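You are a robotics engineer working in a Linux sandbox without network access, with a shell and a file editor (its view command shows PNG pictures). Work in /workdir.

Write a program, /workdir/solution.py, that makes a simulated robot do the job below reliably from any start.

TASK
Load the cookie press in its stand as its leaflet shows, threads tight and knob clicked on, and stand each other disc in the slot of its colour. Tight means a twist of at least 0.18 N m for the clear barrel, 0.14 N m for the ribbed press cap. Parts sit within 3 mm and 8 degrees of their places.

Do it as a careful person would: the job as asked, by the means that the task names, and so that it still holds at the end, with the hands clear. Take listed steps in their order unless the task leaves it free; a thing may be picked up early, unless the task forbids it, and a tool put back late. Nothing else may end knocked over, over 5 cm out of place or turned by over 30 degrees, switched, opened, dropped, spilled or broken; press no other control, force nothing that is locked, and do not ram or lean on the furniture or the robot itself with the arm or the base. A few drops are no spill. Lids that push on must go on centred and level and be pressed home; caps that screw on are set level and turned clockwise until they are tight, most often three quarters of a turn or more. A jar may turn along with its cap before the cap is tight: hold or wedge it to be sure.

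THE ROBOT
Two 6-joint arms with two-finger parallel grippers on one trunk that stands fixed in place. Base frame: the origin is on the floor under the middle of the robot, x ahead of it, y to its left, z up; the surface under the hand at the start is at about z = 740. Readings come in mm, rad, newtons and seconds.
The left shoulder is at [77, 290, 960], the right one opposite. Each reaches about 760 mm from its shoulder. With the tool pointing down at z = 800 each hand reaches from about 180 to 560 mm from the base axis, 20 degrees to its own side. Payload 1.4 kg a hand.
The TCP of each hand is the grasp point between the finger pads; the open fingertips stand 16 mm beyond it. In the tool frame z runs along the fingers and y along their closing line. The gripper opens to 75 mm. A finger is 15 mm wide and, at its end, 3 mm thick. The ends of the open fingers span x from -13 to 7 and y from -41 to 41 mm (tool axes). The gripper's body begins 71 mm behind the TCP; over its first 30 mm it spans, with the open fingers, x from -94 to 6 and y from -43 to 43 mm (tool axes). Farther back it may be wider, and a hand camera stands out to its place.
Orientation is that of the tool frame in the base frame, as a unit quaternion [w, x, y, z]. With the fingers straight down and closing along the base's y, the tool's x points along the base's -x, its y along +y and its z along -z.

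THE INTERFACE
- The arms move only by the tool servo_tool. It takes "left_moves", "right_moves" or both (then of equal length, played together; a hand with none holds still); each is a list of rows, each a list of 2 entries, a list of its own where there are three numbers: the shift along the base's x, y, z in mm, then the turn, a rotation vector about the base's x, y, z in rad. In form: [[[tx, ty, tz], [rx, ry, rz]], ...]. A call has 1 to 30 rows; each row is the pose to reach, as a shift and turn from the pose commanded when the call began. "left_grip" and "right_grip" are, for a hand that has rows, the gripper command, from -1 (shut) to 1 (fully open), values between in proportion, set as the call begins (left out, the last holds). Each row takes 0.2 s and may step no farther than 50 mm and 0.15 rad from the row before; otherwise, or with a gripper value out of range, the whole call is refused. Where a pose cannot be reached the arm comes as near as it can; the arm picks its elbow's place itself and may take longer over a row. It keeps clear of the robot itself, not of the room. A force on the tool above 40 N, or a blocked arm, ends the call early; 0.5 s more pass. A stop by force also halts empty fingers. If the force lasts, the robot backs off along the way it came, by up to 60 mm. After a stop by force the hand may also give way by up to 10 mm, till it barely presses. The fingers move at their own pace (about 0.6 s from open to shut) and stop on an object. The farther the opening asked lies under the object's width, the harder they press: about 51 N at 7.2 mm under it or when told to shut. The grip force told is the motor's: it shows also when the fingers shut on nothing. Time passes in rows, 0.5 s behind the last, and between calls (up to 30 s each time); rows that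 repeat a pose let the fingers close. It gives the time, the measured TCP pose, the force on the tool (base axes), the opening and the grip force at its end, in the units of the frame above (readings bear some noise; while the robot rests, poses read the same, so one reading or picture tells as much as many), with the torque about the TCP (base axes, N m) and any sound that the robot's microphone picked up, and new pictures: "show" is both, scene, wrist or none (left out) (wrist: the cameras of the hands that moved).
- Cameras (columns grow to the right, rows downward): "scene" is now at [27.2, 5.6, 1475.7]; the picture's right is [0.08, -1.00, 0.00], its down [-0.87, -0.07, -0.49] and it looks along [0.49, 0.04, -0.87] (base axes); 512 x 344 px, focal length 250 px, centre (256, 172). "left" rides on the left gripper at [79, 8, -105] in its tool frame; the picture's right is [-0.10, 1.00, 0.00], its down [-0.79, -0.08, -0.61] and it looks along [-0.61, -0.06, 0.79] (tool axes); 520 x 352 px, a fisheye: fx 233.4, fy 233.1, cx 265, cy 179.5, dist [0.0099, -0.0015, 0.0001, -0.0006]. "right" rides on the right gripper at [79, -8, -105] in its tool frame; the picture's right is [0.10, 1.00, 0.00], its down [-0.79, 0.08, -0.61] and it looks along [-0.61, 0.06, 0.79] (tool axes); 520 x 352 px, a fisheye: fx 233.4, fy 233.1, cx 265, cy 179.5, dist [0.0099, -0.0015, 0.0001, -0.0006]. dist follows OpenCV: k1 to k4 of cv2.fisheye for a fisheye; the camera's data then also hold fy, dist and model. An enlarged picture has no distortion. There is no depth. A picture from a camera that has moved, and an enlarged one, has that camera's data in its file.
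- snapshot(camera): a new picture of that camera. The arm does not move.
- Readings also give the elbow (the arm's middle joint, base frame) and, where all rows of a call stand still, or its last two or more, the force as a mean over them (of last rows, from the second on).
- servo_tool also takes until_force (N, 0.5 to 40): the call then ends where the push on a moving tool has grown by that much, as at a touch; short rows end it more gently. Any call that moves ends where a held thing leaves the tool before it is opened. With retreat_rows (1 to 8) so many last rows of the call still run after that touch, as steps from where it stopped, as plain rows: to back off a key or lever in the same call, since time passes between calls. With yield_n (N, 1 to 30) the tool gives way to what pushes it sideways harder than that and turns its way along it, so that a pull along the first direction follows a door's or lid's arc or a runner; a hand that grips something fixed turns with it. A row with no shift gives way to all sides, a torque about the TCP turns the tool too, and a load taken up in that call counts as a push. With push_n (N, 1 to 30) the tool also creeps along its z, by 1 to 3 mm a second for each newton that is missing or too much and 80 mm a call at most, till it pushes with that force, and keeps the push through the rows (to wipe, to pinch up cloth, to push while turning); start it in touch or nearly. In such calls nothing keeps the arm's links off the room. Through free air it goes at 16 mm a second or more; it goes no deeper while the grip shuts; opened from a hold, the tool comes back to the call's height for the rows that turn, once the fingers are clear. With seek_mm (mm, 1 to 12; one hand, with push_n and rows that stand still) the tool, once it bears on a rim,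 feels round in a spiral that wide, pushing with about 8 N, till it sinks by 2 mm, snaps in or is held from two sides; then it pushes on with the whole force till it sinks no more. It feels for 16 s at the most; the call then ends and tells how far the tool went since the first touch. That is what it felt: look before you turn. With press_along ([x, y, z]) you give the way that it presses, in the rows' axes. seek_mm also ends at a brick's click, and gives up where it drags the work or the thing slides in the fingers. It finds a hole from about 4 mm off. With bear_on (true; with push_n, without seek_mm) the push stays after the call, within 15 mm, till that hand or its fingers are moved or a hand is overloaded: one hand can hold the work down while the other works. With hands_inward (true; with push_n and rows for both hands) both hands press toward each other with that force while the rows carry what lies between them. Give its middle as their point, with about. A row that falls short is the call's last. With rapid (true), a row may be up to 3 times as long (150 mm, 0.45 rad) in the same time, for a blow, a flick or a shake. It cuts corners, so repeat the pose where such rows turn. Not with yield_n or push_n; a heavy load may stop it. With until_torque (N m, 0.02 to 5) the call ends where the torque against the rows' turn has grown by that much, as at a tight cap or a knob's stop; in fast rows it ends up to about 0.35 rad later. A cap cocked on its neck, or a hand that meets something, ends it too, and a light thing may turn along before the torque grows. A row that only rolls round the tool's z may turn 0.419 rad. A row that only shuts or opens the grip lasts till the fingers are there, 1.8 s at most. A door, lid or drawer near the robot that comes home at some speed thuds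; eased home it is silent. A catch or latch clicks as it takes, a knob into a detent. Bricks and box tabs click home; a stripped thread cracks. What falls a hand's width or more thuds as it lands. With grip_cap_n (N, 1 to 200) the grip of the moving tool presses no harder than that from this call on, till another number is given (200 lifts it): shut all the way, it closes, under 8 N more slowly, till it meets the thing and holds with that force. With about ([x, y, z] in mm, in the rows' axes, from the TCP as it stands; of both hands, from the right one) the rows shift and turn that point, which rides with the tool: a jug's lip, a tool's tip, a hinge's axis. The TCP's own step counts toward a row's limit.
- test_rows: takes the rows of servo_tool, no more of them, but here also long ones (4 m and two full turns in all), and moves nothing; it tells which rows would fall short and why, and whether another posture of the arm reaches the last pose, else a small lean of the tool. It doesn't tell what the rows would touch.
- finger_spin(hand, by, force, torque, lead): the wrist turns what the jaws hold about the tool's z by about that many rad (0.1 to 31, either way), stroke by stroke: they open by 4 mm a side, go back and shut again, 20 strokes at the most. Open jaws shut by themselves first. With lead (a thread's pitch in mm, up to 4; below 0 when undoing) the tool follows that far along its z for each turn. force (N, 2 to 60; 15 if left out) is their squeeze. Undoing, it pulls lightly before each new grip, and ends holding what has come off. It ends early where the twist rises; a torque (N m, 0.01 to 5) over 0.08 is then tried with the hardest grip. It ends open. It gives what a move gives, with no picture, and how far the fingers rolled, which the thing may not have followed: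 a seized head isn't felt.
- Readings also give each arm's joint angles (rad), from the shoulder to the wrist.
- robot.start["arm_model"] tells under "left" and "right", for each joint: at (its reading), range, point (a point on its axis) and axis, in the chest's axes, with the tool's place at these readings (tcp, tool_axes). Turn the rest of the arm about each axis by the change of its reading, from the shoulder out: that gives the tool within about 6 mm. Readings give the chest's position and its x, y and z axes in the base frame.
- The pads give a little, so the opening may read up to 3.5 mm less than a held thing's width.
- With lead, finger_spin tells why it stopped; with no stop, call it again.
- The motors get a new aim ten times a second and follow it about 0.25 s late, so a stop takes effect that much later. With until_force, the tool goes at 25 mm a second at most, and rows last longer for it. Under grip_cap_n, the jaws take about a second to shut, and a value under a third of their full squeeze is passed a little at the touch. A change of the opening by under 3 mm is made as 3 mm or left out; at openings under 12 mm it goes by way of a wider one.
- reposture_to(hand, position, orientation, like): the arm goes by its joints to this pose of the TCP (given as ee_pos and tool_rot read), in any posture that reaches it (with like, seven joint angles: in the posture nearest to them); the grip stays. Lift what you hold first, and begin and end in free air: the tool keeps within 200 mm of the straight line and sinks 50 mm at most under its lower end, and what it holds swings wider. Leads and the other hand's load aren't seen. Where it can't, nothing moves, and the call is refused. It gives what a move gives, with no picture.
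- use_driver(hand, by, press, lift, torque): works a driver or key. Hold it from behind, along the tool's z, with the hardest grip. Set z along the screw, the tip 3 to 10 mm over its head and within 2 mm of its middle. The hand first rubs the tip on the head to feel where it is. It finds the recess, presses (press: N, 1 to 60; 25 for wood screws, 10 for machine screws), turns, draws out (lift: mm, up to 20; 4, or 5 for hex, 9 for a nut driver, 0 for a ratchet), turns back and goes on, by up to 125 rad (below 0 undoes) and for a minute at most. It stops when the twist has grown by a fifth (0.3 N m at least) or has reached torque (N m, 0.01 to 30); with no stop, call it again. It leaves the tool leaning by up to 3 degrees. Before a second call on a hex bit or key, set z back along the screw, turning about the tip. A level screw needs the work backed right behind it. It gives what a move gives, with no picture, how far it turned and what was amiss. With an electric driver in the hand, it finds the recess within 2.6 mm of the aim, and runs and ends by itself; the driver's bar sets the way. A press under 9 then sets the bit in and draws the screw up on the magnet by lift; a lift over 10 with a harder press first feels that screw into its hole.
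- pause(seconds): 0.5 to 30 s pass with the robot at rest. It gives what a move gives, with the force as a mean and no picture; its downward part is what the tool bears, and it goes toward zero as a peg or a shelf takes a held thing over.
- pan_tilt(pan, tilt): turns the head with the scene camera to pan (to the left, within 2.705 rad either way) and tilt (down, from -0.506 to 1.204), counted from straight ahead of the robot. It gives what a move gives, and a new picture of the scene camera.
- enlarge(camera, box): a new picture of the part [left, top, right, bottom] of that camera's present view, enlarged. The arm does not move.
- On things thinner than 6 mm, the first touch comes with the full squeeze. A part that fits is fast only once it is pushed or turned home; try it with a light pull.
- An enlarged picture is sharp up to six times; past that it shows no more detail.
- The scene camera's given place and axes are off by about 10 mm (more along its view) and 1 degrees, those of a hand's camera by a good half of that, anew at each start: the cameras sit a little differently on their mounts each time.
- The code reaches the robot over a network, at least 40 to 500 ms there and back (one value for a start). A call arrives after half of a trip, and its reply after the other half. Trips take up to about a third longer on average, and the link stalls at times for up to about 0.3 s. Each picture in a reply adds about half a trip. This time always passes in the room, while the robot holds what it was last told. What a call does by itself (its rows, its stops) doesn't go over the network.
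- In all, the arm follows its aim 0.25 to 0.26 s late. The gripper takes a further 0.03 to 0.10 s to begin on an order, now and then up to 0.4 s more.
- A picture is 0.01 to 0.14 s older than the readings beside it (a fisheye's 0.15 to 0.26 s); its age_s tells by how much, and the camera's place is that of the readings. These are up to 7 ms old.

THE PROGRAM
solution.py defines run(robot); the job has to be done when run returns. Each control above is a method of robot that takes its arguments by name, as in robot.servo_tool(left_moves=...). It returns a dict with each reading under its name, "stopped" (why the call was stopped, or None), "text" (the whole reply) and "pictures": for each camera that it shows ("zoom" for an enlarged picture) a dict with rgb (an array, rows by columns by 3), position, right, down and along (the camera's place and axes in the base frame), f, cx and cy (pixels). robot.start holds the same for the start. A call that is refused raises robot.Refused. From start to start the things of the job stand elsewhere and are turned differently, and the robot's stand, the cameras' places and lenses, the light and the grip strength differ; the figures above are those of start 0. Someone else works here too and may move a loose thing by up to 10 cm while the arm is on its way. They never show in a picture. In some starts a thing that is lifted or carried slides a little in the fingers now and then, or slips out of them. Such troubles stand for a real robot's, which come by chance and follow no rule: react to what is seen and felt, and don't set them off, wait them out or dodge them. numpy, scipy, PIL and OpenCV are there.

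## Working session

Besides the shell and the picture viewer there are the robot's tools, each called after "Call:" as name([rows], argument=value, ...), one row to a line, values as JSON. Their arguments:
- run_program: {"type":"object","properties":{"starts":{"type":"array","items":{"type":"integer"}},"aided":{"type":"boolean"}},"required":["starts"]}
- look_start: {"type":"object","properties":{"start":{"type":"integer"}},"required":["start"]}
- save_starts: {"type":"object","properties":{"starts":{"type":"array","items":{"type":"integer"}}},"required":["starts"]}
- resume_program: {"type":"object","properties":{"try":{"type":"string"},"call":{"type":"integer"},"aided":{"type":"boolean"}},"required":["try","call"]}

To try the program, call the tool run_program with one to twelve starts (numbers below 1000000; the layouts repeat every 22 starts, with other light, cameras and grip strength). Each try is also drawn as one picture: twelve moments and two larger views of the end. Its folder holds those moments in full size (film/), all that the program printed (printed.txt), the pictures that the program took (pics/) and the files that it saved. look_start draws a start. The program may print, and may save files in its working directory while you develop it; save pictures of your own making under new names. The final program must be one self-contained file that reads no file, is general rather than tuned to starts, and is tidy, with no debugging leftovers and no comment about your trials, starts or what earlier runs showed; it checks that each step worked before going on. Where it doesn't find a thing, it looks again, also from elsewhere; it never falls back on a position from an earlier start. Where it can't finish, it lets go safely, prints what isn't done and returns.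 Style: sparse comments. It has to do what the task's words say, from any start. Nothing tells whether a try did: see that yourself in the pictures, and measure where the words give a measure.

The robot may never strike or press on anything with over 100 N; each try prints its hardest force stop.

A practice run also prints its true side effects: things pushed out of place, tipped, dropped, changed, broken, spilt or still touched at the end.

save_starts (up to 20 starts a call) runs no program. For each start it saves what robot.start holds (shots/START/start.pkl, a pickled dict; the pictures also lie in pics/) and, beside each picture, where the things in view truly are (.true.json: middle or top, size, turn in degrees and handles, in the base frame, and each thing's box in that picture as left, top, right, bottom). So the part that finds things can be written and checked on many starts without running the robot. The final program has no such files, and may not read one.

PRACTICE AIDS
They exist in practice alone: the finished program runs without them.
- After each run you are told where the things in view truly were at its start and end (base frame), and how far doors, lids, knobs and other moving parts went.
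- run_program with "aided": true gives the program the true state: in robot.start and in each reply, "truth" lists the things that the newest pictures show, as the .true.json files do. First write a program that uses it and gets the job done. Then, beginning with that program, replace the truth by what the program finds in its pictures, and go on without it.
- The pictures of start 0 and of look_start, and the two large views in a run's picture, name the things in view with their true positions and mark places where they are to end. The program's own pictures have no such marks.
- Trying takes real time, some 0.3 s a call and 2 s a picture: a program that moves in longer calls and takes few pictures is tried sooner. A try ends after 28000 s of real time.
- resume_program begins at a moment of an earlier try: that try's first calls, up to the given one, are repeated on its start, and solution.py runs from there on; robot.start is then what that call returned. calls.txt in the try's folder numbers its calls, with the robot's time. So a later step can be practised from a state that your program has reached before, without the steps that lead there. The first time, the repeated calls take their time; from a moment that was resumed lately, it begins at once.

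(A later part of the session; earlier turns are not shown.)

```bash
cd /workdir; cat src/arm.py
```

```text
from shape import *

TABLE = 740.0
LOW = np.array([-2.3, -1.45, -1.5, -3.05, -1.48, -2.03])
HIGH = np.array([2.3, 2.0, 1.42, -0.06, 1.48, 2.03])
SAG = np.array([0.0, 0.0003, 0.002, 0.009, 0.009, 0.0])
STIFFNESS = np.array([80.0, 80, 80, 40, 10, 10])
DRAG = np.array([0, 1.5, 0, 0, 0, 0]) / 1000
PRESLIDE = np.array([6.0, 4, 4, 5, 4, 6]) / 1000
PLAY = np.array([1.5, 1.0, 1.0, 2.5, 2.5, 3.0]) / 1000


class Trouble(Exception):
    """A step didn't come out as it should."""


def gravity(side, q):
    T, points, axes = fk(side, q)
    masses = [(1.0, (points[1] + points[2]) / 2, 2), (0.9, (points[2] + points[3]) / 2, 3), (0.4, points[3], 4),
              (0.35, points[4], 5), (0.75, points[4] + 70 * T[:3, 2], 6)]
    lever = np.array([sum(m * (c - points[j]) for m, c, k in masses if j < k) for j in range(6)])
    return 9.81e-3 * (np.cross(UP, lever) * axes).sum(1)


def jacobian(side, q):
    T, points, axes = fk(side, q)
    return np.vstack([np.cross(axes, T[:3, 3] - points).T, axes.T])


def blend(A, B, t):
    return nudge(A, t * between(A, B))


class Belief:
    """Kalman filter over the errors of both arms and of the head camera, and over the stand's place."""
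    ARM = {'left': 0, 'right': 18}
    HEAD, STAND = slice(36, 42), slice(42, 48)

    def __init__(self):
        arm = np.r_[np.radians([1.2, 0.8, 1.2, 2.5, 2.5, 2.5]), PLAY, 1, 1, 1, np.radians([0.4] * 3)]
        self.x = np.zeros(48)
        self.P = np.diag(np.r_[arm, arm, 10, 10, 14, np.radians([1.2] * 3), np.zeros(6)]**2)
        self.stand0 = None

    def stand(self, x=None):
        return nudge(self.stand0, (self.x if x is None else x)[self.STAND])

    def reset_stand(self, T):
        self.stand0 = T
        self.x[self.STAND] = 0
        self.P[self.STAND] = self.P[:, self.STAND] = 0
        self.P[self.STAND, self.STAND] = spread(30, 0.5, 0.05, 10)

    def loosen_stand(self, mm, degrees):
        self.P[self.STAND, self.STAND] += spread(mm, 0, 0, degrees)

    def travelled(self, side, dq):
        """Play in the joints is forgotten as they move."""
        i = self.ARM[side] + np.arange(6, 12)
        keep = np.exp(-np.abs(dq) / 0.08)
        self.x[i] *= keep
        self.P[i] *= keep[:, None]
        self.P[:, i] *= keep
        self.P[i, i] += (1 - keep**2) * PLAY**2

    def touched(self, side):
        """A contact may push the joints through their play."""
        i = self.ARM[side] + np.arange(6, 12)
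        self.P[i, i] += (1.5 * PLAY)**2

    def sight(self, camera, place, own):
        """Prepares a sighting of a part at place(x), unsure by own. Gives its covariance and the update."""
        x0 = np.r_[self.x, np.zeros(6)]
        P = np.zeros((54, 54))
        P[:48, :48], P[48:, 48:] = self.P, own
        now = camera(x0)

        def linear(x):
            def seen(y):
                return now @ inv(camera(y)) @ nudge(place(y), y[48:])
            T = seen(x)
            return T, np.array([between(T, seen(x + d)) for d in 1e-4 * np.eye(54)]).T * 1e4

        H0 = linear(x0)[1]
        floor = spread(0.1, 0.1, 0.05, 0.05)
        S0 = H0 @ P @ H0.T + floor

        def update(fix):
            x = x0
            for _ in range(3):
                T, H = linear(x)
                S = H @ P @ H.T + floor
                K = P @ H.T @ np.linalg.inv(S)
                x = x0 + K @ (between(T, fix.T) + H @ (x - x0))
            gained = np.linalg.inv(fix.cov) - np.linalg.inv(S0)
            after = P - K @ (S - np.linalg.inv(np.linalg.inv(S) + gained)) @ K.T
            self.x, self.P = x[:48], (after + after.T)[:48, :48] / 2
            return nudge(place(x), x[48:])
        return S0, update


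class Arm:
    """One arm, moved and read in true coordinates."""

    def __init__(self, robot, side, belief):
        self.robot, self.side, self.belief = robot, side, belief
        self.sign = 1 if side == 'left' else -1
        self.q = self.command = None
        self.take(robot.start)
        self.lens = View(robot.start['pictures'][side])
        self.mount = inv(self.read) @ self.lens.T
        self.lag = np.array([1, -1])[:, None] * np.array([5, 4, 10, 9, 7, 6]) / 1000
        self.way = np.zeros(6)
        self.load = None
        self.parked = False

    def take(self, reply):
        w, *xyz = reply[self.side + '_tool_rot']
        self.read = pose(reply[self.side + '_ee_pos'], Rotation.from_quat([*xyz, w]).as_matrix())
        a = np.delete(reply[self.side + '_joint angles'], 2) - np.pi / 2 * np.array([0, 0, 1, 1, 1, 0])
        q = a * [-self.sign, 1, 1, 1, self.sign, self.sign]
        J = jacobian(self.side, q)[:3]
        q = q + J.T @ np.linalg.solve(J @ J.T + 200**2 * np.eye(3), self.read[:3, 3] - fk(self.side, q)[0][:3, 3])
        if self.q is not None:
            self.belief.travelled(self.side, q - self.q)
        self.q, self.width, self.reply = q, reply[self.side + '_width'], reply
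        self.bend = SAG * gravity(self.side, q)
        return reply

    def errors(self, x=None):
        e = (self.belief.x if x is None else x)[Belief.ARM[self.side]:][:18]
        return e[:6] + e[6:12], pose(e[12:15], rot(e[15:]))

    def tool(self, x=None):
        offset, end = self.errors(x)
        return fk(self.side, self.q + self.bend + offset)[0] @ end

    def camera(self, x=None):
        return self.tool(x) @ self.mount

    def tool_at(self, q, rough=False):
        offset, end = self.errors()
        return fk(self.side, q + (self.bend if rough else SAG * gravity(self.side, q)) + offset)[0] @ end

    def joints(self, T, rough=False):
        """Joint readings that put the tool truly at T, and the reach left over in mm."""
        offset, end = self.errors()
        q, spare = ik(self.side, T @ inv(end))
        return q - offset - (self.bend if rough else SAG * gravity(self.side, q - offset)), spare

    def to_read(self, direction):
        return fk(self.side, self.q)[0][:3, :3] @ self.tool()[:3, :3].T @ direction

    def sync(self):
        """Makes the commanded pose known again."""
        T = fk(self.side, self.q)[0]
        x, y, z, w = Rotation.from_matrix(T[:3, :3]).as_quat()
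        like = np.insert(self.q * [-self.sign, 1, 1, 1, self.sign, self.sign]
                         + np.pi / 2 * np.array([0, 0, 1, 1, 1, 0]), 2, 0)
        try:
            self.take(self.robot.reposture_to(hand=self.side, position=T[:3, 3].tolist(),
                                              orientation=[float(a) for a in (w, x, y, z)], like=like.tolist()))
        except self.robot.Refused:
            pass
        self.command = T

    def aim(self):
        if self.command is None:
            self.sync()
        return self.command

    def send(self, poses, grip=None, **options):
        chain = [self.aim()]
        for T in poses:
            step = between(chain[-1], T)
            n = int(max(np.linalg.norm(step[:3]) / 48, np.linalg.norm(step[3:]) / 0.145)) + 1
            chain += [blend(chain[-1], T, k / n) for k in range(1, n + 1)]
        if grip is not None:
            options[self.side + '_grip'] = float(np.clip(grip / 37.5 - 1, -1, 1))
        for i in range(1, len(chain), 30):
            rows = [between(chain[i - 1], T).reshape(2, 3).tolist() for T in chain[i:i + 30]]
            reply = self.take(self.robot.servo_tool(**{self.side + '_moves': rows}, **options))
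            if reply['stopped'] or 'out of reach' in reply['text']:
                self.command = None
                return reply
        self.command = chain[-1]
        return reply

    def band(self, q):
        """How far each joint's command must lead it, up or down, before it slides."""
        return self.lag + np.array([[1], [-1]]) * DRAG * np.abs(gravity(self.side, q))

    def follow(self, path, hold=0, free=True, press=0.0, insist=False, **options):
        """Runs through joint readings, one a row, leading each joint by the lag that its friction causes."""
        lead, last, origin, poses = ik(self.side, self.aim())[0] - self.q, self.q, self.q, []
        if np.abs(lead).max() > 0.15:
            lead = np.zeros(6)
        for q, force in zip(path, np.broadcast_to(press, len(path))):
            high, low = self.band(q)
            change = (q - last) * (high - low) / PRESLIDE
            if insist:
                high, low = np.maximum(high, lead), np.minimum(low, lead)
            lead = np.clip(lead + change, low, high)
            self.way = np.clip(self.way + (q - last) / 0.006, -1, 1)
            push = jacobian(self.side, q)[2] * -1e-3 * force / STIFFNESS
            poses.append(fk(self.side, np.clip(q + lead + push, LOW - 0.02, HIGH + 0.02))[0])
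            last = q
        reply = self.send(poses + poses[-1:] * hold, **options)
        if free and hold and not np.any(press) and self.command is not None:
            for j in np.flatnonzero((np.abs(self.q - origin) > 0.008) & (np.abs(self.way) > 0.99)):
                self.lag[int(self.way[j] < 0), j] += 0.35 * np.clip(last[j] - self.q[j], -0.01, 0.01)
            self.lag[0] = np.maximum(self.lag[0], self.lag[1] + 0.002)
        return reply

    def relax(self):
        """Takes the strain off the joints, so that they don't creep on."""
        return self.send([fk(self.side, self.q + self.lag.mean(0))[0]])

    def straight(self, goals, step=12.0, turn=0.06):
        """Joint readings along straight lines through true poses."""
        path, last = [], self.tool()
        for T in goals:
            d = between(last, T)
            n = int(max(np.linalg.norm(d[:3]) / step, np.linalg.norm(d[3:]) / turn)) + 1
            path += [self.joints(blend(last, T, k / n))[0] for k in range(1, n + 1)]
            last = T
        return path

    def go(self, *goals, step=12.0, turn=0.06, **options):
        self.aim()
        return self.follow(self.straight(goals, step, turn), **options)

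    def swing(self, stops, pace=1.0, **options):
        """Through joint readings by the joints, easing in and out."""
        self.aim()
        fine = [self.q]
        for q in stops:
            fine += list(np.linspace(fine[-1], q, 21)[1:])
        poses = [fk(self.side, q)[0] for q in fine]
        steps = np.array([between(a, b) for a, b in zip(poses, poses[1:])])
        cost = np.r_[0, np.cumsum(np.maximum(np.linalg.norm(steps[:, :3], axis=1) / 40,
                                             np.linalg.norm(steps[:, 3:], axis=1) / 0.13) + 1e-6)] / pace
        n = int(cost[-1]) + 2
        ease = np.minimum(np.minimum(np.arange(n) + 1, n - np.arange(n)) / 2, 1)
        at = np.cumsum(ease) / ease.sum() * cost[-1]
        return self.follow(np.array([np.interp(at, cost, a) for a in np.array(fine).T]).T, **options)

    def dipped(self, point, z):
        """The joint readings at which the shoulder alone has brought a point of the tool to height z."""
        q = self.q.copy()
        for _ in range(3):
            p = apply(self.tool_at(q), point)
            _, places, axes = fk(self.side, q)
            q[1] += (z - p[2]) / np.cross(axes[1], p - places[1])[2]
        return q

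    def trim(self, point, goal, within, tries, dipping=False):
        """Brings a point of the tool over the goal, or onto the arc that dips to it, by the joints that stick least."""
        for left in range(tries, -1, -1):
            q = self.dipped(point, goal[2]) if dipping else self.q
            p = apply(self.tool_at(q), point)
            d = (goal - p)[:2]
            if np.linalg.norm(d) <= within or not left:
                return np.linalg.norm(d)
            _, places, axes = fk(self.side, q)
            dq = np.zeros(6)
            dq[[0, 3]] = np.linalg.lstsq(np.cross(axes, p - places)[[0, 3], :2].T, d, rcond=0.1)[0]
            self.follow([self.q + dq], hold=1, free=False, insist=True)

    def dip(self, point, z):
        """Lowers by the shoulder alone, whose arc stays true however it sticks and slips."""
        q = self.dipped(point, z)
        rows = int(abs(q[1] - self.q[1]) / 0.007) + 2
        return self.follow(np.linspace(self.q, q, rows)[1:], hold=2, free=False, insist=True)

    def grip(self, width, rows=1, **options):
        return self.send([self.aim()] * rows, grip=width, **options)

    def view(self, picture):
        return View(picture, self.camera())

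    def wide(self):
        return self.view(self.robot.snapshot(camera=self.side)['pictures'][self.side])

    def close_up(self, points, least=90):
        """An enlarged picture that holds these points of the base frame."""
        self.lens.T = self.camera()
        uv = self.lens.px(np.atleast_2d(points))
        half = np.clip(np.ptp(uv, axis=0).max() / 2 + 10, least / 2, 140)
        middle = np.clip((uv.min(0) + uv.max(0)) / 2, half, [self.lens.w - half, self.lens.h - half])
        box = np.r_[middle - half, middle + half].round().tolist()
        return self.view(self.robot.enlarge(camera=self.side, box=box)['pictures']['zoom'])

    def blocks(self):
        return placed(self.tool(), finger_blocks(self.width))

    def find_fingers(self):
        """Finds the fingers in the hand's own picture, which tells where its camera truly sits."""
        shape, tool = finger_shape(self.width), self.tool()
        view = self.close_up(apply(tool, [[0, -55, -25], [0, 55, -25], [0, 0, 35]]))
        starts = [s for depth in (-12, -6, 0, 6, 12)
                  for s in slide(shape, view, pose(depth * view.T[:3, 2]) @ tool, 16, keep=1)]
        fixes = [refine(shape, [view], T, spread(6, 6, 0.6, 0.6), reaches=(3, 2, 1, 0.6, 0.4, 0.4), guess=tool)
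                 for _, T in sorted(starts, key=lambda s: -s[0])[:3]]
        best = max(fixes, key=lambda f: f.count)
        if best.support > 0.7:
            self.mount = inv(best.T) @ view.T
        return best.support > 0.7


def search(shape, view, T, prior, blocks=(), radius=None, others=(), plain=False):
    """Fits a part that may be some way off its expected pose T, or off one of the others."""
    radius = radius or float(np.clip(3 * np.sqrt(np.linalg.eigvalsh(prior[:3, :3])[-1]), 7, 60))
    starts = sorted((s for S in (T, *others) for s in slide(shape, view, S, radius, blocks, 2, plain)), key=lambda s: -s[0])
    reaches = [r for r in (6, 4, 2.5) if r < radius / 3] + [1.8, 1.2, 0.8, 0.5, 0.5]
    fixes = [refine(shape, [view], S, prior, blocks, reaches, T, plain)
             for score, S in starts[:3] if score > 0.7 * starts[0][0]]
    return max(fixes, key=lambda f: f.count, default=Fix(T, prior, 0.0, 0, 9.0))


def swivelled(T, about, degrees):
    return [pose(about, rz(np.radians(a))) @ pose(-about) @ T for a in degrees]
```

```bash
cd /workdir; cat src/kin.py src/cam.py src/fit.py
```

```text
import numpy as np
from scipy.spatial.transform import Rotation

UP = np.array([0.0, 0.0, 1.0])
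DOWN = np.diag([-1.0, 1.0, -1.0])


def rot(v):
    return Rotation.from_rotvec(v).as_matrix()


def rotvec(R):
    return Rotation.from_matrix(R).as_rotvec()


def pose(p=(0, 0, 0), R=None):
    T = np.eye(4)
    T[:3, 3] = p
    if R is not None:
        T[:3, :3] = R
    return T


def inv(T):
    return pose(-T[:3, :3].T @ T[:3, 3], T[:3, :3].T)


def apply(T, P):
    return np.asarray(P, float) @ T[:3, :3].T + T[:3, 3]


def rx(a):
    c, s = np.cos(a), np.sin(a)
    return np.array([[1, 0, 0], [0, c, -s], [0, s, c]])


def ry(a):
    c, s = np.cos(a), np.sin(a)
    return np.array([[c, 0, s], [0, 1, 0], [-s, 0, c]])


def rz(a):
    c, s = np.cos(a), np.sin(a)
    return np.array([[c, -s, 0], [s, c, 0], [0, 0, 1]])


def hand(yaw, tilt):
    return rz(np.radians(yaw)) @ ry(-np.radians(tilt)) @ DOWN


UPPER, FORE, WRIST = 264.0, np.hypot(245, 60), 74.0
BEND = np.arctan2(60, 245)
TCP = np.array([44.0, 0.0, 166.3])
SH = {'left': np.array([60., 300, 960]), 'right': np.array([60., -300, 960])}


def fk(side, q):
    """q: swing, shoulder, elbow, pitch, yaw, roll; all zero with upper arm upright, forearm level, tool down."""
    R = rz(q[0])
    p = SH[side] + R @ [20, 0, 0]
    pts, axes = [SH[side], p], [UP, R[:, 1]]
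    for a, link in zip(q[1:4], ([0, 0, UPPER], [245, 0, 60], [0, 0, -WRIST])):
        R = R @ ry(a)
        p = p + R @ link
        pts.append(p)
        axes.append(R[:, 1])
    axes[4] = R[:, 0]
    R = R @ rx(q[4])
    pts.append(p)
    axes.append(R[:, 2])
    R = R @ rz(q[5]) @ DOWN
    return pose(p + R @ TCP, R), np.array(pts), np.array(axes)


def ik(side, T):
    R = T[:3, :3]
    w = T[:3, 3] - R @ TCP - SH[side]
    q0 = np.arctan2(w[1], w[0])
    M = rz(-q0) @ R @ DOWN
    q4 = -np.arcsin(np.clip(M[1, 2], -1, 1))
    pitch = np.arctan2(M[0, 2], M[2, 2])
    q5 = np.arctan2(M[1, 0], M[1, 1])
    r = np.hypot(w[0], w[1]) - 20 + WRIST * np.sin(pitch)
    h = w[2] + WRIST * np.cos(pitch)
    d = np.hypot(r, h)
    inner = np.arccos(np.clip((UPPER**2 + FORE**2 - d * d) / (2 * UPPER * FORE), -1, 1))
    q1 = np.arctan2(r, h) - np.arccos(np.clip((UPPER**2 + d * d - FORE**2) / (2 * UPPER * d), -1, 1))
    q2 = np.pi / 2 + BEND - inner
    return np.array([q0, q1, q2, pitch - q1 - q2, q4, q5]), UPPER + FORE - d
from kin import *
import cv2


class View:
    """A picture with its lens; T is the camera's pose in whatever frame the caller works in."""

    def __init__(self, pic, T=None):
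        self.rgb = np.asarray(pic['rgb'])
        self.f, self.fy = pic['f'], pic.get('fy', pic['f'])
        self.c = np.array([pic['cx'], pic['cy']]) - 0.5
        self.k = pic['dist'] if pic.get('model') == 'fisheye' else None
        u, _, vt = np.linalg.svd(np.array([pic['right'], pic['down'], pic['along']]).T)
        self.T = pose(pic['position'], u @ vt) if T is None else T
        self.h, self.w = self.rgb.shape[:2]

    def lens(self, P):
        x, y, z = P[..., 0], P[..., 1], P[..., 2]
        if self.k is None:
            s = 1 / np.maximum(z, 1.0)
        else:
            r = np.hypot(x, y) + 1e-9
            t = np.arctan2(r, z)
            s = t * (1 + np.polyval([*self.k[::-1], 0], t * t)) / r
        return np.stack([self.f * s * x, self.fy * s * y], -1) + self.c

    def px(self, P):
        return self.lens(apply(inv(self.T), P))

    def rays(self, uv):
        m = (np.asarray(uv, float) - self.c) / [self.f, self.fy]
        if self.k is None:
            d = np.concatenate([m, np.ones_like(m[..., :1])], -1)
        else:
            r = np.linalg.norm(m, axis=-1, keepdims=True) + 1e-9
            t = r
            for _ in range(4):
                t = r / (1 + np.polyval([*self.k[::-1], 0], t * t))
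            d = np.concatenate([m / r * np.sin(t), np.cos(t)], -1)
        return d / np.linalg.norm(d, axis=-1, keepdims=True) @ self.T[:3, :3].T

    def hit(self, uv, z):
        d = self.rays(uv)
        return self.T[:3, 3] + d * ((z - self.T[2, 3]) / d[..., 2:])
from cam import *
from scipy.spatial import ConvexHull, cKDTree

# colour directions in which the inner side of an edge stands out
BRIGHT = np.array([1, 1, 1]) / 1.7
DARK = -BRIGHT
RED = np.array([1, -2, 1]) / 2.0
GREEN = -RED
WARM = np.array([1, 0, -1]) / 1.2
COOL = -WARM
ANY = np.zeros(3)


def edge(P, along, out, colour, weight=1.0):
    """Rows of: point, tangent, outward direction, colour direction, weight."""
    P = np.atleast_2d(P)
    return np.hstack([P] + [np.broadcast_to(np.asarray(a, float), (len(P), k))
                            for a, k in ((along, 3), (out, 3), (colour, 3), (weight, 1))])


def line(a, b, out, colour, n=8, weight=1.0):
    a, b = np.asarray(a, float), np.asarray(b, float)
    t = np.linspace(0.08, 0.92, n)[:, None]
    return edge(a + t * (b - a), (b - a) / np.linalg.norm(b - a), out, colour, weight)


def outline(corners, colour, n=8, weight=1.0):
    c = np.asarray(corners, float)
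    return np.vstack([line(a, b, np.cross(b - a, UP) / np.linalg.norm(b - a), colour, n, weight)
                      for a, b in zip(c, np.roll(c, -1, 0))])


def spokes(n, start=0.0):
    a = start + np.arange(n) * 2 * np.pi / n
    return np.stack([np.cos(a), np.sin(a), 0 * a], 1)


def circle(r, z, colour, n=48, at=(0, 0), weight=1.0):
    u = spokes(n)
    return edge(r * u + [*at, z], np.cross(UP, u), u, colour, weight)


def hexagon(flats, z, at=(0, 0)):
    return spokes(6, np.pi / 6) * flats / np.sqrt(3) + [*at, z]


def flanks(r, z0, z1, eye, colour, n=10, weight=1.0):
    """The two outlines of an upright cylinder as seen from eye."""
    d = max(np.hypot(*eye[:2]), r * 1.001)
    rows = []
    for s in (-1, 1):
        u = spokes(1, np.arctan2(eye[1], eye[0]) + s * np.arccos(r / d))[0]
        rows.append(line(r * u + z0 * UP, r * u + z1 * UP, u, colour, n, weight))
    return np.vstack(rows)


def moved(T, E):
    R = T[:3, :3]
    return np.hstack([apply(T, E[:, :3]), E[:, 3:6] @ R.T, E[:, 6:9] @ R.T, E[:, 9:]])


def solid(points):
    return np.unique(ConvexHull(points).equations.round(5), axis=0)


def prism(corners, z0, z1):
    return solid(np.array([[c[0], c[1], z] for c in corners for z in (z0, z1)]))


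def drum(r, z0, z1):
    return prism(spokes(20) * r, z0, z1)


def placed(T, solids):
    return [s @ inv(T) for s in solids]


def hidden(P, eye, solids):
    out = np.zeros(len(P), bool)
    for s in solids:
        a = s[:, :3] @ eye + s[:, 3]
        b = (P - eye) @ s[:, :3].T
        t = -a / np.where(np.abs(b) < 1e-9, 1e-9, b)
        enter = np.where(b < 0, t, 0).max(1)
        leave = np.where(b >= 0, t, 1).min(1)
        out |= np.maximum(enter, 0) < np.minimum(leave, 1)
    return out


def in_picture(view, T, E, blocks):
    """The edges of a part at T that the view can see, with their pixels and pixel normals."""
    eye = view.T[:3, 3]
    C = inv(view.T) @ T
    Pc = apply(C, E[:, :3])
    uv = view.lens(Pc)
    ok = (uv > 3).all(1) & (uv < [view.w - 4, view.h - 4]).all(1) & (Pc[:, 2] > 0.5 * np.linalg.norm(Pc, axis=1))
    ok[ok] = ~hidden(apply(T, E[ok, :3]), eye, blocks)
    E, Pc, uv = E[ok], Pc[ok], uv[ok]
    d = view.lens(Pc + 0.2 * E[:, 3:6] @ C[:3, :3].T) - uv
    n = np.stack([d[:, 1], -d[:, 0]], 1) / (np.linalg.norm(d, axis=1, keepdims=True) + 1e-9)
    n *= np.sign(((view.lens(Pc + 0.2 * E[:, 6:9] @ C[:3, :3].T) - uv) * n).sum(1, keepdims=True) + 1e-12)
    return E, uv, n


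def smooth(view, sigma, evened=False):
    """The blurred picture; evened, an edge in the shade counts nearly as much as in the light."""
    key = round(sigma, 1), evened
    store = view.__dict__.setdefault('blurred', {})
    if key not in store:
        image = cv2.GaussianBlur(view.rgb.astype(np.float32), (0, 0), key[0])
        store[key] = 22 * np.sqrt(image + 6) if evened else image
    return store[key]


def sample(image, uv):
    flat = uv.reshape(-1, 2).astype(np.float32)
    pad = -len(flat) % 256
    grid = np.vstack([flat, np.zeros((pad, 2), np.float32)]).reshape(-1, 256, 2)
    got = cv2.remap(image, grid, None, cv2.INTER_LINEAR, borderMode=cv2.BORDER_REPLICATE)
    return got.reshape(len(flat) + pad, -1)[:len(flat)].reshape(*uv.shape[:-1], -1)


def contrast(step, colour):
    """How well a colour step, inside less outside, suits each edge."""
    free = ~colour.any(-1)
    return np.where(free, np.linalg.norm(step, axis=-1) * 0.7, (step * colour).sum(-1))


def match(view, E, uv, n, reach):
    """Offset in pixels along each normal to the likeliest edge, and that edge's strength."""
    half = 3 if view.f > 600 else 2
    s = np.arange(-2 * np.ceil(reach) - half - 1, 2 * np.ceil(reach) + half + 2) / 2
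    profile = sample(smooth(view, 0.3 * half if reach < 6 else 1.2, True), uv[:, None] + s[:, None] * n[:, None])
    g = contrast(profile[:, :-2 * half] - profile[:, 2 * half:], E[:, None, 9:12])
    s = s[half:-half]
    peak = (g[:, 1:-1] >= g[:, :-2]) & (g[:, 1:-1] > g[:, 2:])
    merit = np.where(peak, np.sqrt(np.maximum(g[:, 1:-1], 0)) * np.exp(-(s[1:-1] / reach)**2), 0)
    k = merit.argmax(1) + 1
    a, b, c = (g[np.arange(len(g)), k + j] for j in (-1, 0, 1))
    shift = np.clip(0.5 * (a - c) / np.minimum(a - 2 * b + c, -1e-6), -1, 1)
    return s[k] + 0.5 * shift, np.where(merit.max(1) > 0, b, 0)


def nudge(T, x):
    """T shifted by x[:3] and turned by x[3:] about its own origin, both in the outer frame."""
    return pose(T[:3, 3] + x[:3], rot(x[3:]) @ T[:3, :3])


def between(A, B):
    return np.r_[B[:3, 3] - A[:3, 3], rotvec(B[:3, :3] @ A[:3, :3].T)]


def spread(xy, z, tilt, yaw):
    return np.diag(np.array([xy, xy, z, *np.radians([tilt, tilt, yaw])])**2)


class Fix:
    def __init__(self, T, cov, support, count, rms):
        self.T, self.cov, self.support, self.count, self.rms = T, cov, support, count, rms


def visible(shape, view, T, blocks):
    eye = apply(inv(T), view.T[:3, 3])
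    E = shape.edges(eye)
    E = E[E[:, 12] > 0]
    return in_picture(view, T, E[~hidden(E[:, :3], eye, shape.solids)], blocks)


def refine(shape, views, T, prior, blocks=(), reaches=(4, 2.5, 1.5, 1.0, 0.6, 0.6), guess=None, plain=False):
    """Fits a part's edges to pictures. reaches are search widths in mm; prior is the covariance about guess."""
    guess = T if guess is None else guess
    info0 = np.linalg.inv(prior)
    fix = Fix(T, prior, 0.0, 0, 9.0)
    for reach in reaches:
        J, r, w, scale = [], [], [], []
        for v in views:
            E, uv, n = visible(shape, v, T, blocks)
            if len(E) < 4:
                continue
            P = apply(T, E[:, :3])
            per_mm = v.f / np.median(np.linalg.norm(P - v.T[:3, 3], axis=1))
            width = max(reach * per_mm, 1.6)
            if reach < 0.7 or plain:
                E[:, 9:12] = ANY
            off, strength = match(v, E, uv, n, width)
            G = np.stack([((v.px(P + 0.1 * a) - uv) * n).sum(1) * 10 for a in np.eye(3)], 1)
            J.append(np.hstack([G, np.cross(P - T[:3, 3], G)]))
            r.append(off)
            w.append(E[:, 12] * np.clip((strength - 3) / 12, 0, 1))
            scale.append(np.full(len(E), width * 0.3))
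        if not J:
            return fix
        J, r, w, scale = map(np.concatenate, (J, r, w, scale))
        x = np.zeros(6)
        for _ in range(6):
            e = (r - J @ x) / scale
            k = w / (1 + e * e)**2 / scale**2 * 0.25
            info = J.T @ (J * k[:, None]) + info0
            x = np.linalg.solve(info, J.T @ (k * r) + info0 @ between(T, guess))
        T = nudge(T, x)
        good = (np.abs(e) < 1.5) & (w > 0.2)
        fix = Fix(T, np.linalg.inv(info), good.mean(), int(good.sum()),
                  float(np.sqrt(np.mean((e * scale)[good]**2))) if good.any() else 9.0)
    return fix


def slide(shape, view, T, radius, blocks=(), keep=3, plain=False):
    """Poses, shifted across the line of sight by up to radius mm, at which the part's edges suit the picture best."""
    E, uv, n = visible(shape, view, T, blocks)
    if len(E) < 8:
        return []
    pick = np.linspace(0, len(E) - 1, min(len(E), 160)).astype(int)
    E, n = E[pick], n[pick]
    P = apply(T, E[:, :3])
    sight = P.mean(0) - view.T[:3, 3]
    depth = np.linalg.norm(sight)
    a = np.cross(sight, view.T[:3, 1])
    a /= np.linalg.norm(a)
    b = np.cross(sight / depth, a)
    step = max(radius / 14, 1.2 * depth / view.f)
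    grid = np.arange(-np.ceil(radius / step), np.ceil(radius / step) + 1) * step
    shifts = grid[:, None, None] * a + grid[None, :, None] * b
    uv = view.px(P + shifts[:, :, None])
    width = step * view.f / depth
    image = smooth(view, 0.6 * width, True)
    g = contrast(sample(image, uv - width * n) - sample(image, uv + width * n), E[:, 9:12] * (not plain))
    score = (np.tanh(g / 30) @ E[:, 12] / E[:, 12].sum()).astype(np.float32)
    tops = np.argwhere(score >= cv2.dilate(score, np.ones((5, 5))))
    tops = sorted(tops, key=lambda i: -score[tuple(i)])[:keep]
    return [(float(score[tuple(i)]), pose(shifts[tuple(i)]) @ T) for i in tops]
```

```bash
cd /workdir; cat src/shape.py src/plan.py
```

```text
from fit import *

BLUE = np.array([-0.3, 0, 1.2])
OLIVE = np.array([-1.4, 2.2, -0.8])


class Shape:
    """Edges and hiding solids of a part, about its upright z axis with the origin in its foot."""

    def __init__(self):
        self.fixed, self.creases, self.walls, self.solids = [], [], [], []

    def crease(self, E, n1, n2, inner=BRIGHT, weight=0.6):
        """An edge between two faces: an outline where only one is seen, a fold where both are."""
        faces = [np.broadcast_to(np.asarray(n, float), (len(E), 3)) for n in (n1, n2)]
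        self.creases.append((E, *faces, inner, weight))

    def rim(self, r, z, colour, side=(1, 0), top=(0, 1), inner=BRIGHT, weight=0.6, n=48):
        u = spokes(n)
        self.crease(circle(r, z, colour, n), u * side[0] + UP * side[1], u * top[0] + UP * top[1], inner, weight)

    def edges(self, eye):
        rows = list(self.fixed) + [flanks(r, z0, z1, eye, c, n) for r, z0, z1, c, n in self.walls]
        for E, n1, n2, inner, weight in self.creases:
            E = E.copy()
            a, b = (((eye - E[:, :3]) * n).sum(1) > 0 for n in (n1, n2))
            E[a != b, 6:9] = (n1 + n2)[a != b]
            E[a & b, 6:9] = (n1 - n2)[a & b]
            E[a & b, 9:12] = inner
            E[:, 12] *= np.where(a & b, weight, a | b)
            rows.append(E)
        return np.vstack(rows)


class Group:
    def __init__(self, members):
        self.members = members
        self.solids = [s for shape, T in members for s in placed(T, shape.solids)]

    def edges(self, eye):
        return np.vstack([moved(T, shape.edges(apply(inv(T), eye))) for shape, T in self.members])


def box_sides(shape, corners, z0, z1, colour, n, inner=BRIGHT, weight=0.6, foot=0.5):
    c = np.asarray(corners, float)[:, :2]
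    c = np.c_[c, np.zeros(len(c))]
    normals = np.cross(np.roll(c, -1, 0) - c, UP)
    normals /= np.linalg.norm(normals, axis=1, keepdims=True)
    for i, (a, b) in enumerate(zip(c, np.roll(c, -1, 0))):
        shape.crease(line(a + z1 * UP, b + z1 * UP, normals[i], colour, n), normals[i], UP, inner, weight)
        if foot:
            shape.crease(line(a + z0 * UP, b + z0 * UP, normals[i], colour, n, foot), normals[i], -UP, inner, weight)
            shape.crease(line(a + z0 * UP, a + z1 * UP, normals[i], colour, 4), normals[i], normals[i - 1], ANY, 0.3)


def ring_shape(flats=56.5, h=21., bore=24.6, ledge=6.5, hole=19.4):
    s = Shape()
    box_sides(s, hexagon(flats, 0), 0, h, RED, 8, weight=1.0)
    u = spokes(48)
    s.crease(circle(bore, h, ANY), -u, UP, BRIGHT, 1.0)
    s.fixed.append(circle(hole, ledge, ANY, 24, weight=0.3))
    a, b = spokes(12, np.pi / 6), spokes(12, np.pi / 3)
    outer = np.where(np.arange(12) % 2, flats / 2, flats / np.sqrt(3))[:, None] * a * 0.985
    inner = a * (bore + 1.2)
    s.solids = [prism([outer[i - 1], outer[i], inner[i], inner[i - 1]], 0.3, h - 0.3) for i in range(12)]
    return s


def disc_shape(colour, r=24., h=3., c=0.6):
    s = Shape()
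    s.rim(r - c, h, colour, (1, 1), weight=0.4)
    s.rim(r, h - c, colour, (1, 0), (1, 1), weight=0)
    s.rim(r, c, colour, (1, 0), (1, -1), weight=0)
    s.rim(r - c, 0, colour, (1, -1), (0, -1), weight=0)
    s.solids = [drum(r - 1.2, 0.4, h - 0.4)]
    return s


def cap_shape(r=29.05, h=17., c=2., hole=6.45):
    s = Shape()
    s.rim(r - c, h, RED, (1, 1), inner=ANY, weight=0.4)
    s.rim(r, h - c, RED, (1, 0), (1, 1))
    s.rim(r, 0, RED, (1, 0), (0, -1), ANY)
    s.walls.append((r, 0, h - c, RED, 4))
    s.fixed.append(circle(hole, h, -RED, 16))
    s.solids = [drum(r - 2.5, 0.3, h - 0.5)]
    return s


def knob_shape(r=18.7, z0=14.1, z1=23.0, stem=11.4):
    s = Shape()
    s.rim(r, z1, DARK, (1, 0), (0.45, 1), weight=0.7)
    s.rim(r, z0, DARK, (1, 0), (0, -1), ANY)
    s.rim(stem, 0, DARK, (1, 0), (0, -1), ANY, n=32)
    s.walls += [(r, z0, z1, DARK, 4), (stem, 0, z0, DARK, 5)]
    s.solids = [drum(r - 0.4, z0 + 0.3, z1 - 0.3)]
    return s


def dough_shape(r=19.5, h=50., c=2.5):
    s = Shape()
    s.rim(r - c, h, OLIVE, (1, 1), weight=0.7)
    s.rim(r, h - c, OLIVE, (1, 0), (1, 1), weight=0.2)
    s.rim(r, c, OLIVE, (1, 0), (1, -1), weight=0)
    s.rim(r - c, 0, OLIVE, (1, -1), (0, -1), ANY)
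    s.walls.append((r, c, h - c, OLIVE, 14))
    return s


def piston_shape(r=20., foot=6.6, rod=6., neck=67., tip=4., h=78.):
    s = Shape()
    s.rim(r, foot, BLUE, weight=0.5)
    s.rim(r, 0, BLUE, (1, 0), (0, -1), ANY)
    s.walls += [(r, 0, foot, BLUE, 3), (rod, foot, neck, ANY, 16), (tip, neck + 1, h - 1, ANY, 5)]
    s.rim(rod, neck, ANY, (1, 0), (1, 1), ANY, n=16)
    s.rim(tip, h - 1, ANY, (1, 0), (1, 1), ANY, n=16)
    s.solids = [drum(rod - 0.2, foot, neck - 0.3), drum(tip - 0.2, neck, h - 1.3)]
    return s


def barrel_shape(r=24., bore=21., h=95.):
    s = Shape()
    s.rim(r, h, BLUE, inner=ANY, weight=0.4)
    s.rim(r, 0, BLUE, (1, 0), (0, -1), ANY, 0.4)
    s.fixed += [circle(bore, z, ANY, 32, weight=0.4) for z in (0, h)]
    s.walls += [(r, 10, h - 10, BLUE, 18), (bore, 10, h - 10, BLUE, 10)]
    return s


def finger_shape(width, xf=5., xb=-6., zt=15.6, x1=-21.3, z1=1., x2=-49., z2=-34., toe=2.34, t0=2.82, x3=5.1, z3=-11.1, t3=6.54,
                 x4=5.3, t4=15.06, gap=-0.12):
    s = Shape()
    for k in (-1, 1):
        def at(x, t, z):
            return [x, k * (width / 2 + gap + t + toe * (zt - z) / 60), z]
        s.fixed += [line(at(xb, 0, zt), at(x1, 0, z1), [-1, 0, 1], DARK, 10),
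                    line(at(x1, 0, z1), at(x2, 0, z2), [-1, 0, 1], DARK, 10),
                    line(at(xf, 0, zt), at(xb, 0, zt), [0, 0, 1], DARK, 6),
                    line(at(xf, 0, zt), at(xf, t0, zt), [0, 0, 1], DARK, 3),
                    line(at(xf, t0, zt), at(x3, t3, z3), [0, k, 0], DARK, 10),
                    line(at(x3, t3, z3), at(x4, t4, -34), [0, k, 0], DARK, 10)]
    return s


def rectangle(a, b, at=(0, 0)):
    return np.array([[-a, -b, 0], [a, -b, 0], [a, b, 0], [-a, b, 0]], float) + [*at, 0]


DECK, SOCKET = 22.0, np.array([-85.05, 0.0, 22.0])
SLOTS = 5.05 + 35.04 * np.arange(4)


def stand_shape():
    s = Shape()
    s.fixed = [outline(hexagon(68.3, 30, SOCKET[:2]), BRIGHT, 10), outline(hexagon(56.85, 30, SOCKET[:2]), DARK, 10)]
    for x, colour in zip(SLOTS, (WARM, RED, COOL, WARM)):
        s.fixed.append(circle(10.1, DECK, colour, 16, (x, -36)))
        s.fixed += [line([x + 2.6 * k, -22.7, DECK], [x + 2.6 * k, 22.7, DECK], [k, 0, 0], DARK, 6, 0.4)
                    for k in (-1, 1)]
    box_sides(s, rectangle(140, 48), 0, DECK, COOL, 14, weight=0.4, foot=0)
    inner, outer = (hexagon(flats, 0, SOCKET[:2]) for flats in (57.8, 67.4))
    s.solids = [prism([outer[i - 1], outer[i], inner[i], inner[i - 1]], DECK - 1, 29.7) for i in range(6)]
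    s.solids.append(prism(rectangle(139, 47), 0, DECK - 0.4))
    return s


def finger_blocks(width):
    """What the hand hides, a little enlarged, in the tool frame."""
    tip = [(7, -1, 17.5), (-8, -1, 17.5), (7, 4.5, 17.5), (-8, 4.5, 17.5)]
    knee = [(7, -0.5, -11), (-33, -0.5, -11), (7, 9, -11), (-33, 9, -11)]
    root = [(8, 0, -72), (-84, 0, -72), (8, 36, -72), (-84, 36, -72)]
    blocks = [solid([(x, k * (width / 2 + t), z) for x, t, z in part])
              for k in (-1, 1) for part in (tip + knee, knee + root)]
    return blocks + [prism(rectangle(55, 85, (-45, 0)), -150, -61)]
from survey import *

# for each part of the press: the height of its seat above the deck, and how far above that it first meets a rim
STACK = {'nozzle ring': (0.0, 8.0), 'tree disc': (6.5, 14.5), 'clear barrel': (9.5, 11.5), 'dough log': (9.5, 95.0),
         'piston': (59.5, 45.0), 'press cap': (93.5, 33.0), 'palm knob': (126.5, 11.0)}
# parts that are let go above their seat, as the fingers can't follow them in
SHORT = {'tree disc': 14.6, 'dough log': 58.5}
TWIST = {'clear barrel': 0.18, 'press cap': 0.14}


def seat_of(world, part):
    """A part's place in the stand's frame, and how far above it the part first meets a rim."""
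    if part.name in HUES:
        return standing(SLOTS[world.slots[part.name]], 29), 17.0
    height, entry = STACK[part.name]
    return pose(SOCKET + height * UP), entry


def rise_over(part, T, tool):
    """How far to lift the tool so that its fingertips are well above the part at T."""
    return apply(T, part.body)[:, 2].max() + 26 - apply(tool, (0, 0, 15.6))[2]


class Option:
    def __init__(self, cost, arm, grip, like):
        self.cost, self.arm, self.grip, self.like = cost, arm, grip, like


def options_at(arms, part, T, points, grips, rise=None):
    """For each arm and grip, the best way to have the part in hand at T."""
    table = {}
    for arm in arms:
        for grip in grips:
            best = Option(np.inf, arm, grip, None)
            for like in part.likes:
                tool = T @ like @ grip.G
                cost = pose_cost(arm, tool, opening_for(grip), points, rise or rise_over(part, T, tool), best.cost)
                if cost < best.cost:
                    best = Option(cost, arm, grip, like)
            if best.like is not None:
                best.cost += (min(abs(grip.tilt), 90 - abs(grip.tilt)) / 40)**2 + 0.7 * (grip.kind == 'rim')
                table[arm, grip] = best
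    return table


def stroke_range(arm, part, grip, T, points):
    """The turns in degrees, either way from the part's pose T, that the hand can make with it."""
    ends = []
    for way in (1, -1):
        angle = 0
        while abs(angle) < 100 and pose_cost(arm, swivelled(T, T[:3, 3], [angle + 10 * way])[0] @ grip.G,
                                             opening_for(grip), points, 0) < 4.5:
            angle += 10 * way
        ends.append(angle)
    return ends


def seat_options(world, arms, part):
    seat, entry = seat_of(world, part)
    short = SHORT.get(part.name, 0)
    T, points = pose((short + 11) * UP) @ world.belief.stand() @ seat, world.obstacles(part)
    table = options_at(arms, part, T, points, [g for g in part.grips if g.kind != 'side'], entry - short + 8)
    if part.name in TWIST:
        for o in table.values():
            o.cost += (70 / max(np.ptp(stroke_range(o.arm, part, o.grip, T @ o.like, points)), 10))**2
    return table


def free_spots(world, arms, part):
    """A few open places on the table: one for both arms, and one nearer to each."""
    points = world.obstacles(part)
    grid = np.array([p for p in lattice((260, -420, TABLE), (600, 420, TABLE), 20)
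                     if cv2.pointPolygonTest(world.table, tuple(p[:2]), True) > 55])
    room = cKDTree(points[:, :2]).query(grid[:, :2])[0] - part.radius
    crowding = (np.maximum(55 - room, 0) / 18)**2 + 1e3 * (room < 14)
    far = [((np.linalg.norm((grid - SH[a.side])[:, :2], axis=1) - 400) / 90)**2 for a in arms]
    spots = []
    for cost in (np.maximum(*far), np.maximum(*far), *far):
        cost = cost + crowding + sum(1e3 * (np.linalg.norm(grid - s, axis=1) < 70) for s in spots)
        if cost.min() < 1e3:
            spots.append(grid[cost.argmin()])
    return spots


def plan_moves(world, arms, part):
    """The next grasp, and where it takes the part: to its seat (None) or to a stop on the table."""
    def link(a, b):
        return min(((a[k].cost + b[k].cost, a[k], b[k]) for k in a if k in b), key=lambda m: m[0], default=(np.inf,) * 3)

    points = world.obstacles(part)
    here, there = options_at(arms, part, part.T, points, part.grips), seat_options(world, arms, part)
    best = *link(here, there), None
    if best[0] > 5 and part.name not in HUES:
        for spot in free_spots(world, arms, part):
            stop = options_at(arms, part, pose(spot), points, part.grips)
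            first = link(here, stop)
            cost = first[0] + link(stop, there)[0] + 3.5
            if cost < best[0]:
                best = cost, *first[1:], pose(spot)
    if not np.isfinite(best[0]):
        raise Trouble(f'no way to take the {part.name} to its place')
    return best
```

```bash
cd /workdir; cat src/world.py
```

```text
from arm import *
from functools import lru_cache


def shell(r, z0, z1, gap=7.0):
    """Points over the side and top of an upright cylinder."""
    rings = [(r, z) for z in np.linspace(z0, z1, int((z1 - z0) / gap) + 2)] + [(a, z1) for a in np.arange(0, r - 3, gap)]
    return np.vstack([spokes(int(6.3 * a / gap) + 1) * a + z * UP for a, z in rings])


def lattice(low, high, gap):
    axes = [np.linspace(a, b, int(np.ceil((b - a) / gap)) + 1) for a, b in zip(low, high)]
    return np.stack(np.meshgrid(*axes), -1).reshape(-1, 3)


def level(T):
    return pose([*T[:2, 3], TABLE], rz(np.arctan2(T[1, 0], T[0, 0])))


FACE = np.array([(x, z) for z in np.arange(15.35, -8, -0.5)
                 for x in np.arange(4.75, np.interp(z, [-34, 1, 15.6], [-49, -21.3, -6]), -0.5)])


class Grip:
    """A way to hold a part: the tool's pose in the part's frame, and the width between the pads."""

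    def __init__(self, G, width, tilt, kind):
        self.G, self.width, self.tilt, self.kind = G, width, tilt, kind


def from_above(width, low, high, tilt, yaw=0):
    """The pads hold an upright part between two heights, their lowest corner at low."""
    R = hand(0, tilt)
    P = FACE[:, :1] * R[:, 0] + FACE[:, 1:] * R[:, 2]
    z = low + 0.25 - P[:, 2].min()
    touching = P[P[:, 2] + z <= min(high, low + 9)]
    return Grip(pose(R=rz(np.radians(yaw))) @ pose([-touching[:, 0].mean(), 0, z], R), width, tilt, 'above')


def from_side(width, z, tilt):
    R = hand(0, tilt)
    return Grip(pose(z * UP - R @ [-1, 0, 8], R), width, tilt, 'side')


def by_rim(tilt):
    R = hand(0, tilt)
    return Grip(pose(1.5 * UP - R @ [-0.5, 0, 11], R), 48.0, tilt, 'rim')


def by_faces(depth):
    return Grip(pose([24 - depth + 15.6, 0, 1.5], np.array([[0, 0, -1], [-1, 0, 0], [0, 1, 0]])), 3.0, 0, 'faces')


class Part:
    def __init__(self, name, shape, radius, height, grips, force, cover=None, turns=24, flips=False):
        self.name, self.shape, self.radius, self.height = name, shape, radius, height
        self.grips, self.force = grips, force
        self.points = np.vstack([shell(*c) for c in cover or [(radius, 0, height)]])
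        self.body = np.vstack([spokes(12) * radius * 1.02 + z * UP for z in (0, height)])
        self.planes = solid(self.body)
        self.cover = [drum(r + 1, a, b) for r, a, b in cover or [(radius, 0, height)]]
        self.likes = [pose(R=rz(2 * np.pi * k / turns)) for k in range(turns)]
        if flips:
            self.likes += [S @ pose(height * UP, rx(np.pi)) for S in self.likes]
        self.T, self.home = None, False

    def centre(self, T=None):
        return apply(self.T if T is None else T, self.height / 2 * UP)


TILTS = (0, 8, 16, 24, 32, 40, 48, -12)
SPARES = {'star disc': WARM, 'heart disc': BLUE, 'fish disc': COOL, 'shell disc': WARM}


def make_parts():
    def above(width, low, high, yaw=0):
        return [from_above(width, low, high, t, yaw) for t in TILTS]

    def aside(width, z):
        return [from_side(width, z, t) for t in (-62, -54, -46, 46, 54, 62)]

    parts = [
        Part('nozzle ring', ring_shape(), 32, 21, above(56.5, 10.5, 21, 30), 25, turns=6),
        Part('tree disc', disc_shape(GREEN), 24, 3, above(48, 0.3, 3), 12),
        Part('clear barrel', barrel_shape(), 24, 95, above(48, 74, 95) + aside(48, 66), 25, flips=True),
        Part('dough log', dough_shape(), 19.5, 50, above(39, 38, 47), 5, flips=True),
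        Part('piston', piston_shape(), 20, 78, above(12, 53, 67), 25, [(20, 0, 7), (6, 7, 78)]),
        Part('press cap', cap_shape(), 29, 17, above(58, 3, 15), 25),
        Part('palm knob', knob_shape(), 19, 28, above(38, 12.5, 23.4), 40)]
    spare = [by_faces(13)] + [by_rim(t) for t in (-90, -75, -60, -45, 45, 60, 75)]
    parts += [Part(name, disc_shape(colour), 24, 3, spare, 15, flips=True) for name, colour in SPARES.items()]
    return {p.name: p for p in parts}


def box(x, y, z):
    return np.array([(a, b, c) for a in x for b in y for c in z], float)


class Hull:
    """Convex pieces, for quick distances to points."""

    def __init__(self, pieces):
        planes = [solid(p) for p in pieces]
        self.planes, self.first = np.vstack(planes), np.cumsum([0] + [len(p) for p in planes[:-1]])
        self.corners = np.vstack(pieces)

    def distance(self, P):
        return np.maximum.reduceat(P @ self.planes[:, :3].T + self.planes[:, 3], self.first, axis=1).min(initial=99)


@lru_cache(None)
def hand_hull(width):
    sections = [(15.6, -6, 3), (1, -21.5, 5), (-11, -31, 7), (-34, -49, 15.5), (-71, -90, 30)]
    pieces = [np.vstack([box((back, 5), (k * width / 2, k * (width / 2 + thick)), (z,)) for z, back, thick in pair])
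              for k in (-1, 1) for pair in (sections[:2], sections[1:4], sections[3:])]
    camera = apply(pose((79, 0, -105), ry(-0.66)), box((-17, 17), (-25, 25), (-29, 3)))
    return Hull(pieces + [box((-100, 12), (-52, 52), (-135, -65)), box((-85, -3), (-42, 42), (-205, -135)),
                          camera, box((0, 85), (-18, 18), (-140, -104))])


class World:
    """Where everything is, as far as it is known."""

    def __init__(self, belief):
        self.belief, self.parts = belief, make_parts()
        self.fixtures = {'robot': np.vstack([lattice((160, -430, 760), (160, 430, 895), 15),
                                             lattice((0, -430, 895), (160, 430, 895), 20)])}
        self.stand_points = np.vstack([lattice((-140, -48, DECK), (140, 48, DECK), 8),
                                       spokes(36) * 36 + SOCKET + 8 * UP])
        self.holder = self.table = None
        self.slots = {}

    def obstacles(self, *leave):
        clouds = list(self.fixtures.values()) + [apply(self.belief.stand(), self.stand_points)]
        if self.holder is not None:
            clouds.append(apply(self.holder, lattice((-72, -32, 18), (72, 32, 18), 8)))
        return np.vstack(clouds + [apply(p.T, p.points) for p in self.parts.values()
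                                   if p.T is not None and p not in leave])


def clearance(side, q, T, width, points, load=None):
    """Room between the obstacles and an arm whose tool is at T. load is a held part with its pose in the tool."""
    hull = hand_hull(int(width))
    near = points[np.abs(points - apply(T, (-20, 0, -60))).max(1) < 260]
    P = apply(inv(T), near)
    heights = apply(T, hull.corners)[:, 2] - TABLE
    room = [hull.distance(P[np.abs(P - (0, 0, -95)).max(1) < 150]), heights[hull.corners[:, 2] < -20].min()]
    if heights.min() < -0.6:
        return heights.min()
    joints = fk(side, q)[1]
    for centre in (joints[3], joints[4], 0.7 * joints[3] + 0.3 * joints[2]):
        room.append(np.linalg.norm(near - centre, axis=1).min(initial=199) - 48)
    if load is not None:
        part, H = load
        P = apply(inv(H), P)
        P = P[np.abs(P).max(1) < 140]
        room += [(P @ part.planes[:, :3].T + part.planes[:, 3]).max(1).min(initial=99),
                 apply(T @ H, part.body)[:, 2].min() - TABLE]
    return min(room)


def strain(q, spare):
    """How awkward a posture is; infinite if it can't be taken."""
    margin = np.minimum(q - LOW, HIGH - q).min()
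    if spare < 5 or margin < 0.04:
        return np.inf
    return (max(55 - spare, 0) / 25)**2 + (max(0.2 - margin, 0) / 0.12)**2 + 0.25 * q[5]**2 + 0.8 * q[4]**2


def opening_for(grip):
    return min(75.0, grip.width + 19)


def pose_cost(arm, T, width, points, rise, limit=np.inf):
    """The cost of having the tool at T and of coming down to it from rise above."""
    if T[2, 2] > -0.35:
        return np.inf
    stops = [(S, *arm.joints(S, rough=True)) for S in (T, pose(rise * UP) @ T)]
    cost = max(strain(q, spare) for _, q, spare in stops) + 3 * T[2, 1]**2
    if cost >= limit:
        return np.inf
    room = min(clearance(arm.side, q, S, width, points) for S, q, _ in stops)
    return np.inf if room < 2.5 else cost + (max(13 - room, 0) / 5)**2


def best_pose(arm, poses, width, points, rise):
    best = np.inf, None
    for T in poses:
        cost = pose_cost(arm, T, width, points, rise, best[0])
        if cost < best[0]:
            best = cost, T
    return best


def raised(arm, T, z):
    """Joint readings for the tool at height z or higher over T, drawn toward the shoulder where it must be."""
    inward = (SH[arm.side] - T[:3, 3]) * [1, 1, 0]
    for back in (0, 30, 60, 100, 150, 200):
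        q, spare = arm.joints(pose(max(z - T[2, 3], 0) * UP + back * inward / np.linalg.norm(inward)) @ T, rough=True)
        q = np.clip(q, LOW + 0.04, HIGH - 0.04)
        if spare > 12:
            break
    return q


def route(arm, goal, width, points, load=None):
    """Joint stops that bring the arm to the goal clear of everything, or None."""
    def room(q):
        return clearance(arm.side, q, arm.tool_at(q, rough=True), width, points, load)

    def free(stops):
        fine = [q for a, b in zip([arm.q] + stops, stops) for q in np.linspace(a, b, int(np.abs(b - a).max() / 0.04) + 2)[1:]]
        spots = np.array([arm.tool_at(q, rough=True)[:3, 3] for q in fine])
        needs = np.minimum(22, np.minimum(*(r - 1 + 0.2 * np.linalg.norm(spots - T[:3, 3], axis=1) for r, T in ends)))
        return all(room(fine[i]) >= needs[i] for i in np.argsort(np.arange(len(fine)) % 4, kind='stable'))

    ends = [(room(q), arm.tool_at(q, rough=True)) for q in (arm.q, goal)]
    options = [[]]
    for z in (830, 860, 895, 935, 980, 1030):
        a, b = (raised(arm, T, z) for _, T in ends)
        middle = raised(arm, arm.tool_at((arm.q + goal) / 2, rough=True), z)
        options += [[middle], [a], [b], [a, b], [a, middle, b]]
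    rng = np.random.default_rng(0)
    for _ in range(60):
        a, b = (raised(arm, T, T[2, 3] + rng.uniform(0, 90)) for _, T in ends)
        options.append([a, np.clip((a + b) / 2 + [0, -0.5, 0, 0, 0, 0] + rng.normal(0, 0.25, 6), LOW + 0.1, HIGH - 0.1), b])
    return next((via + [goal] for via in options if free(via + [goal])), None)
```

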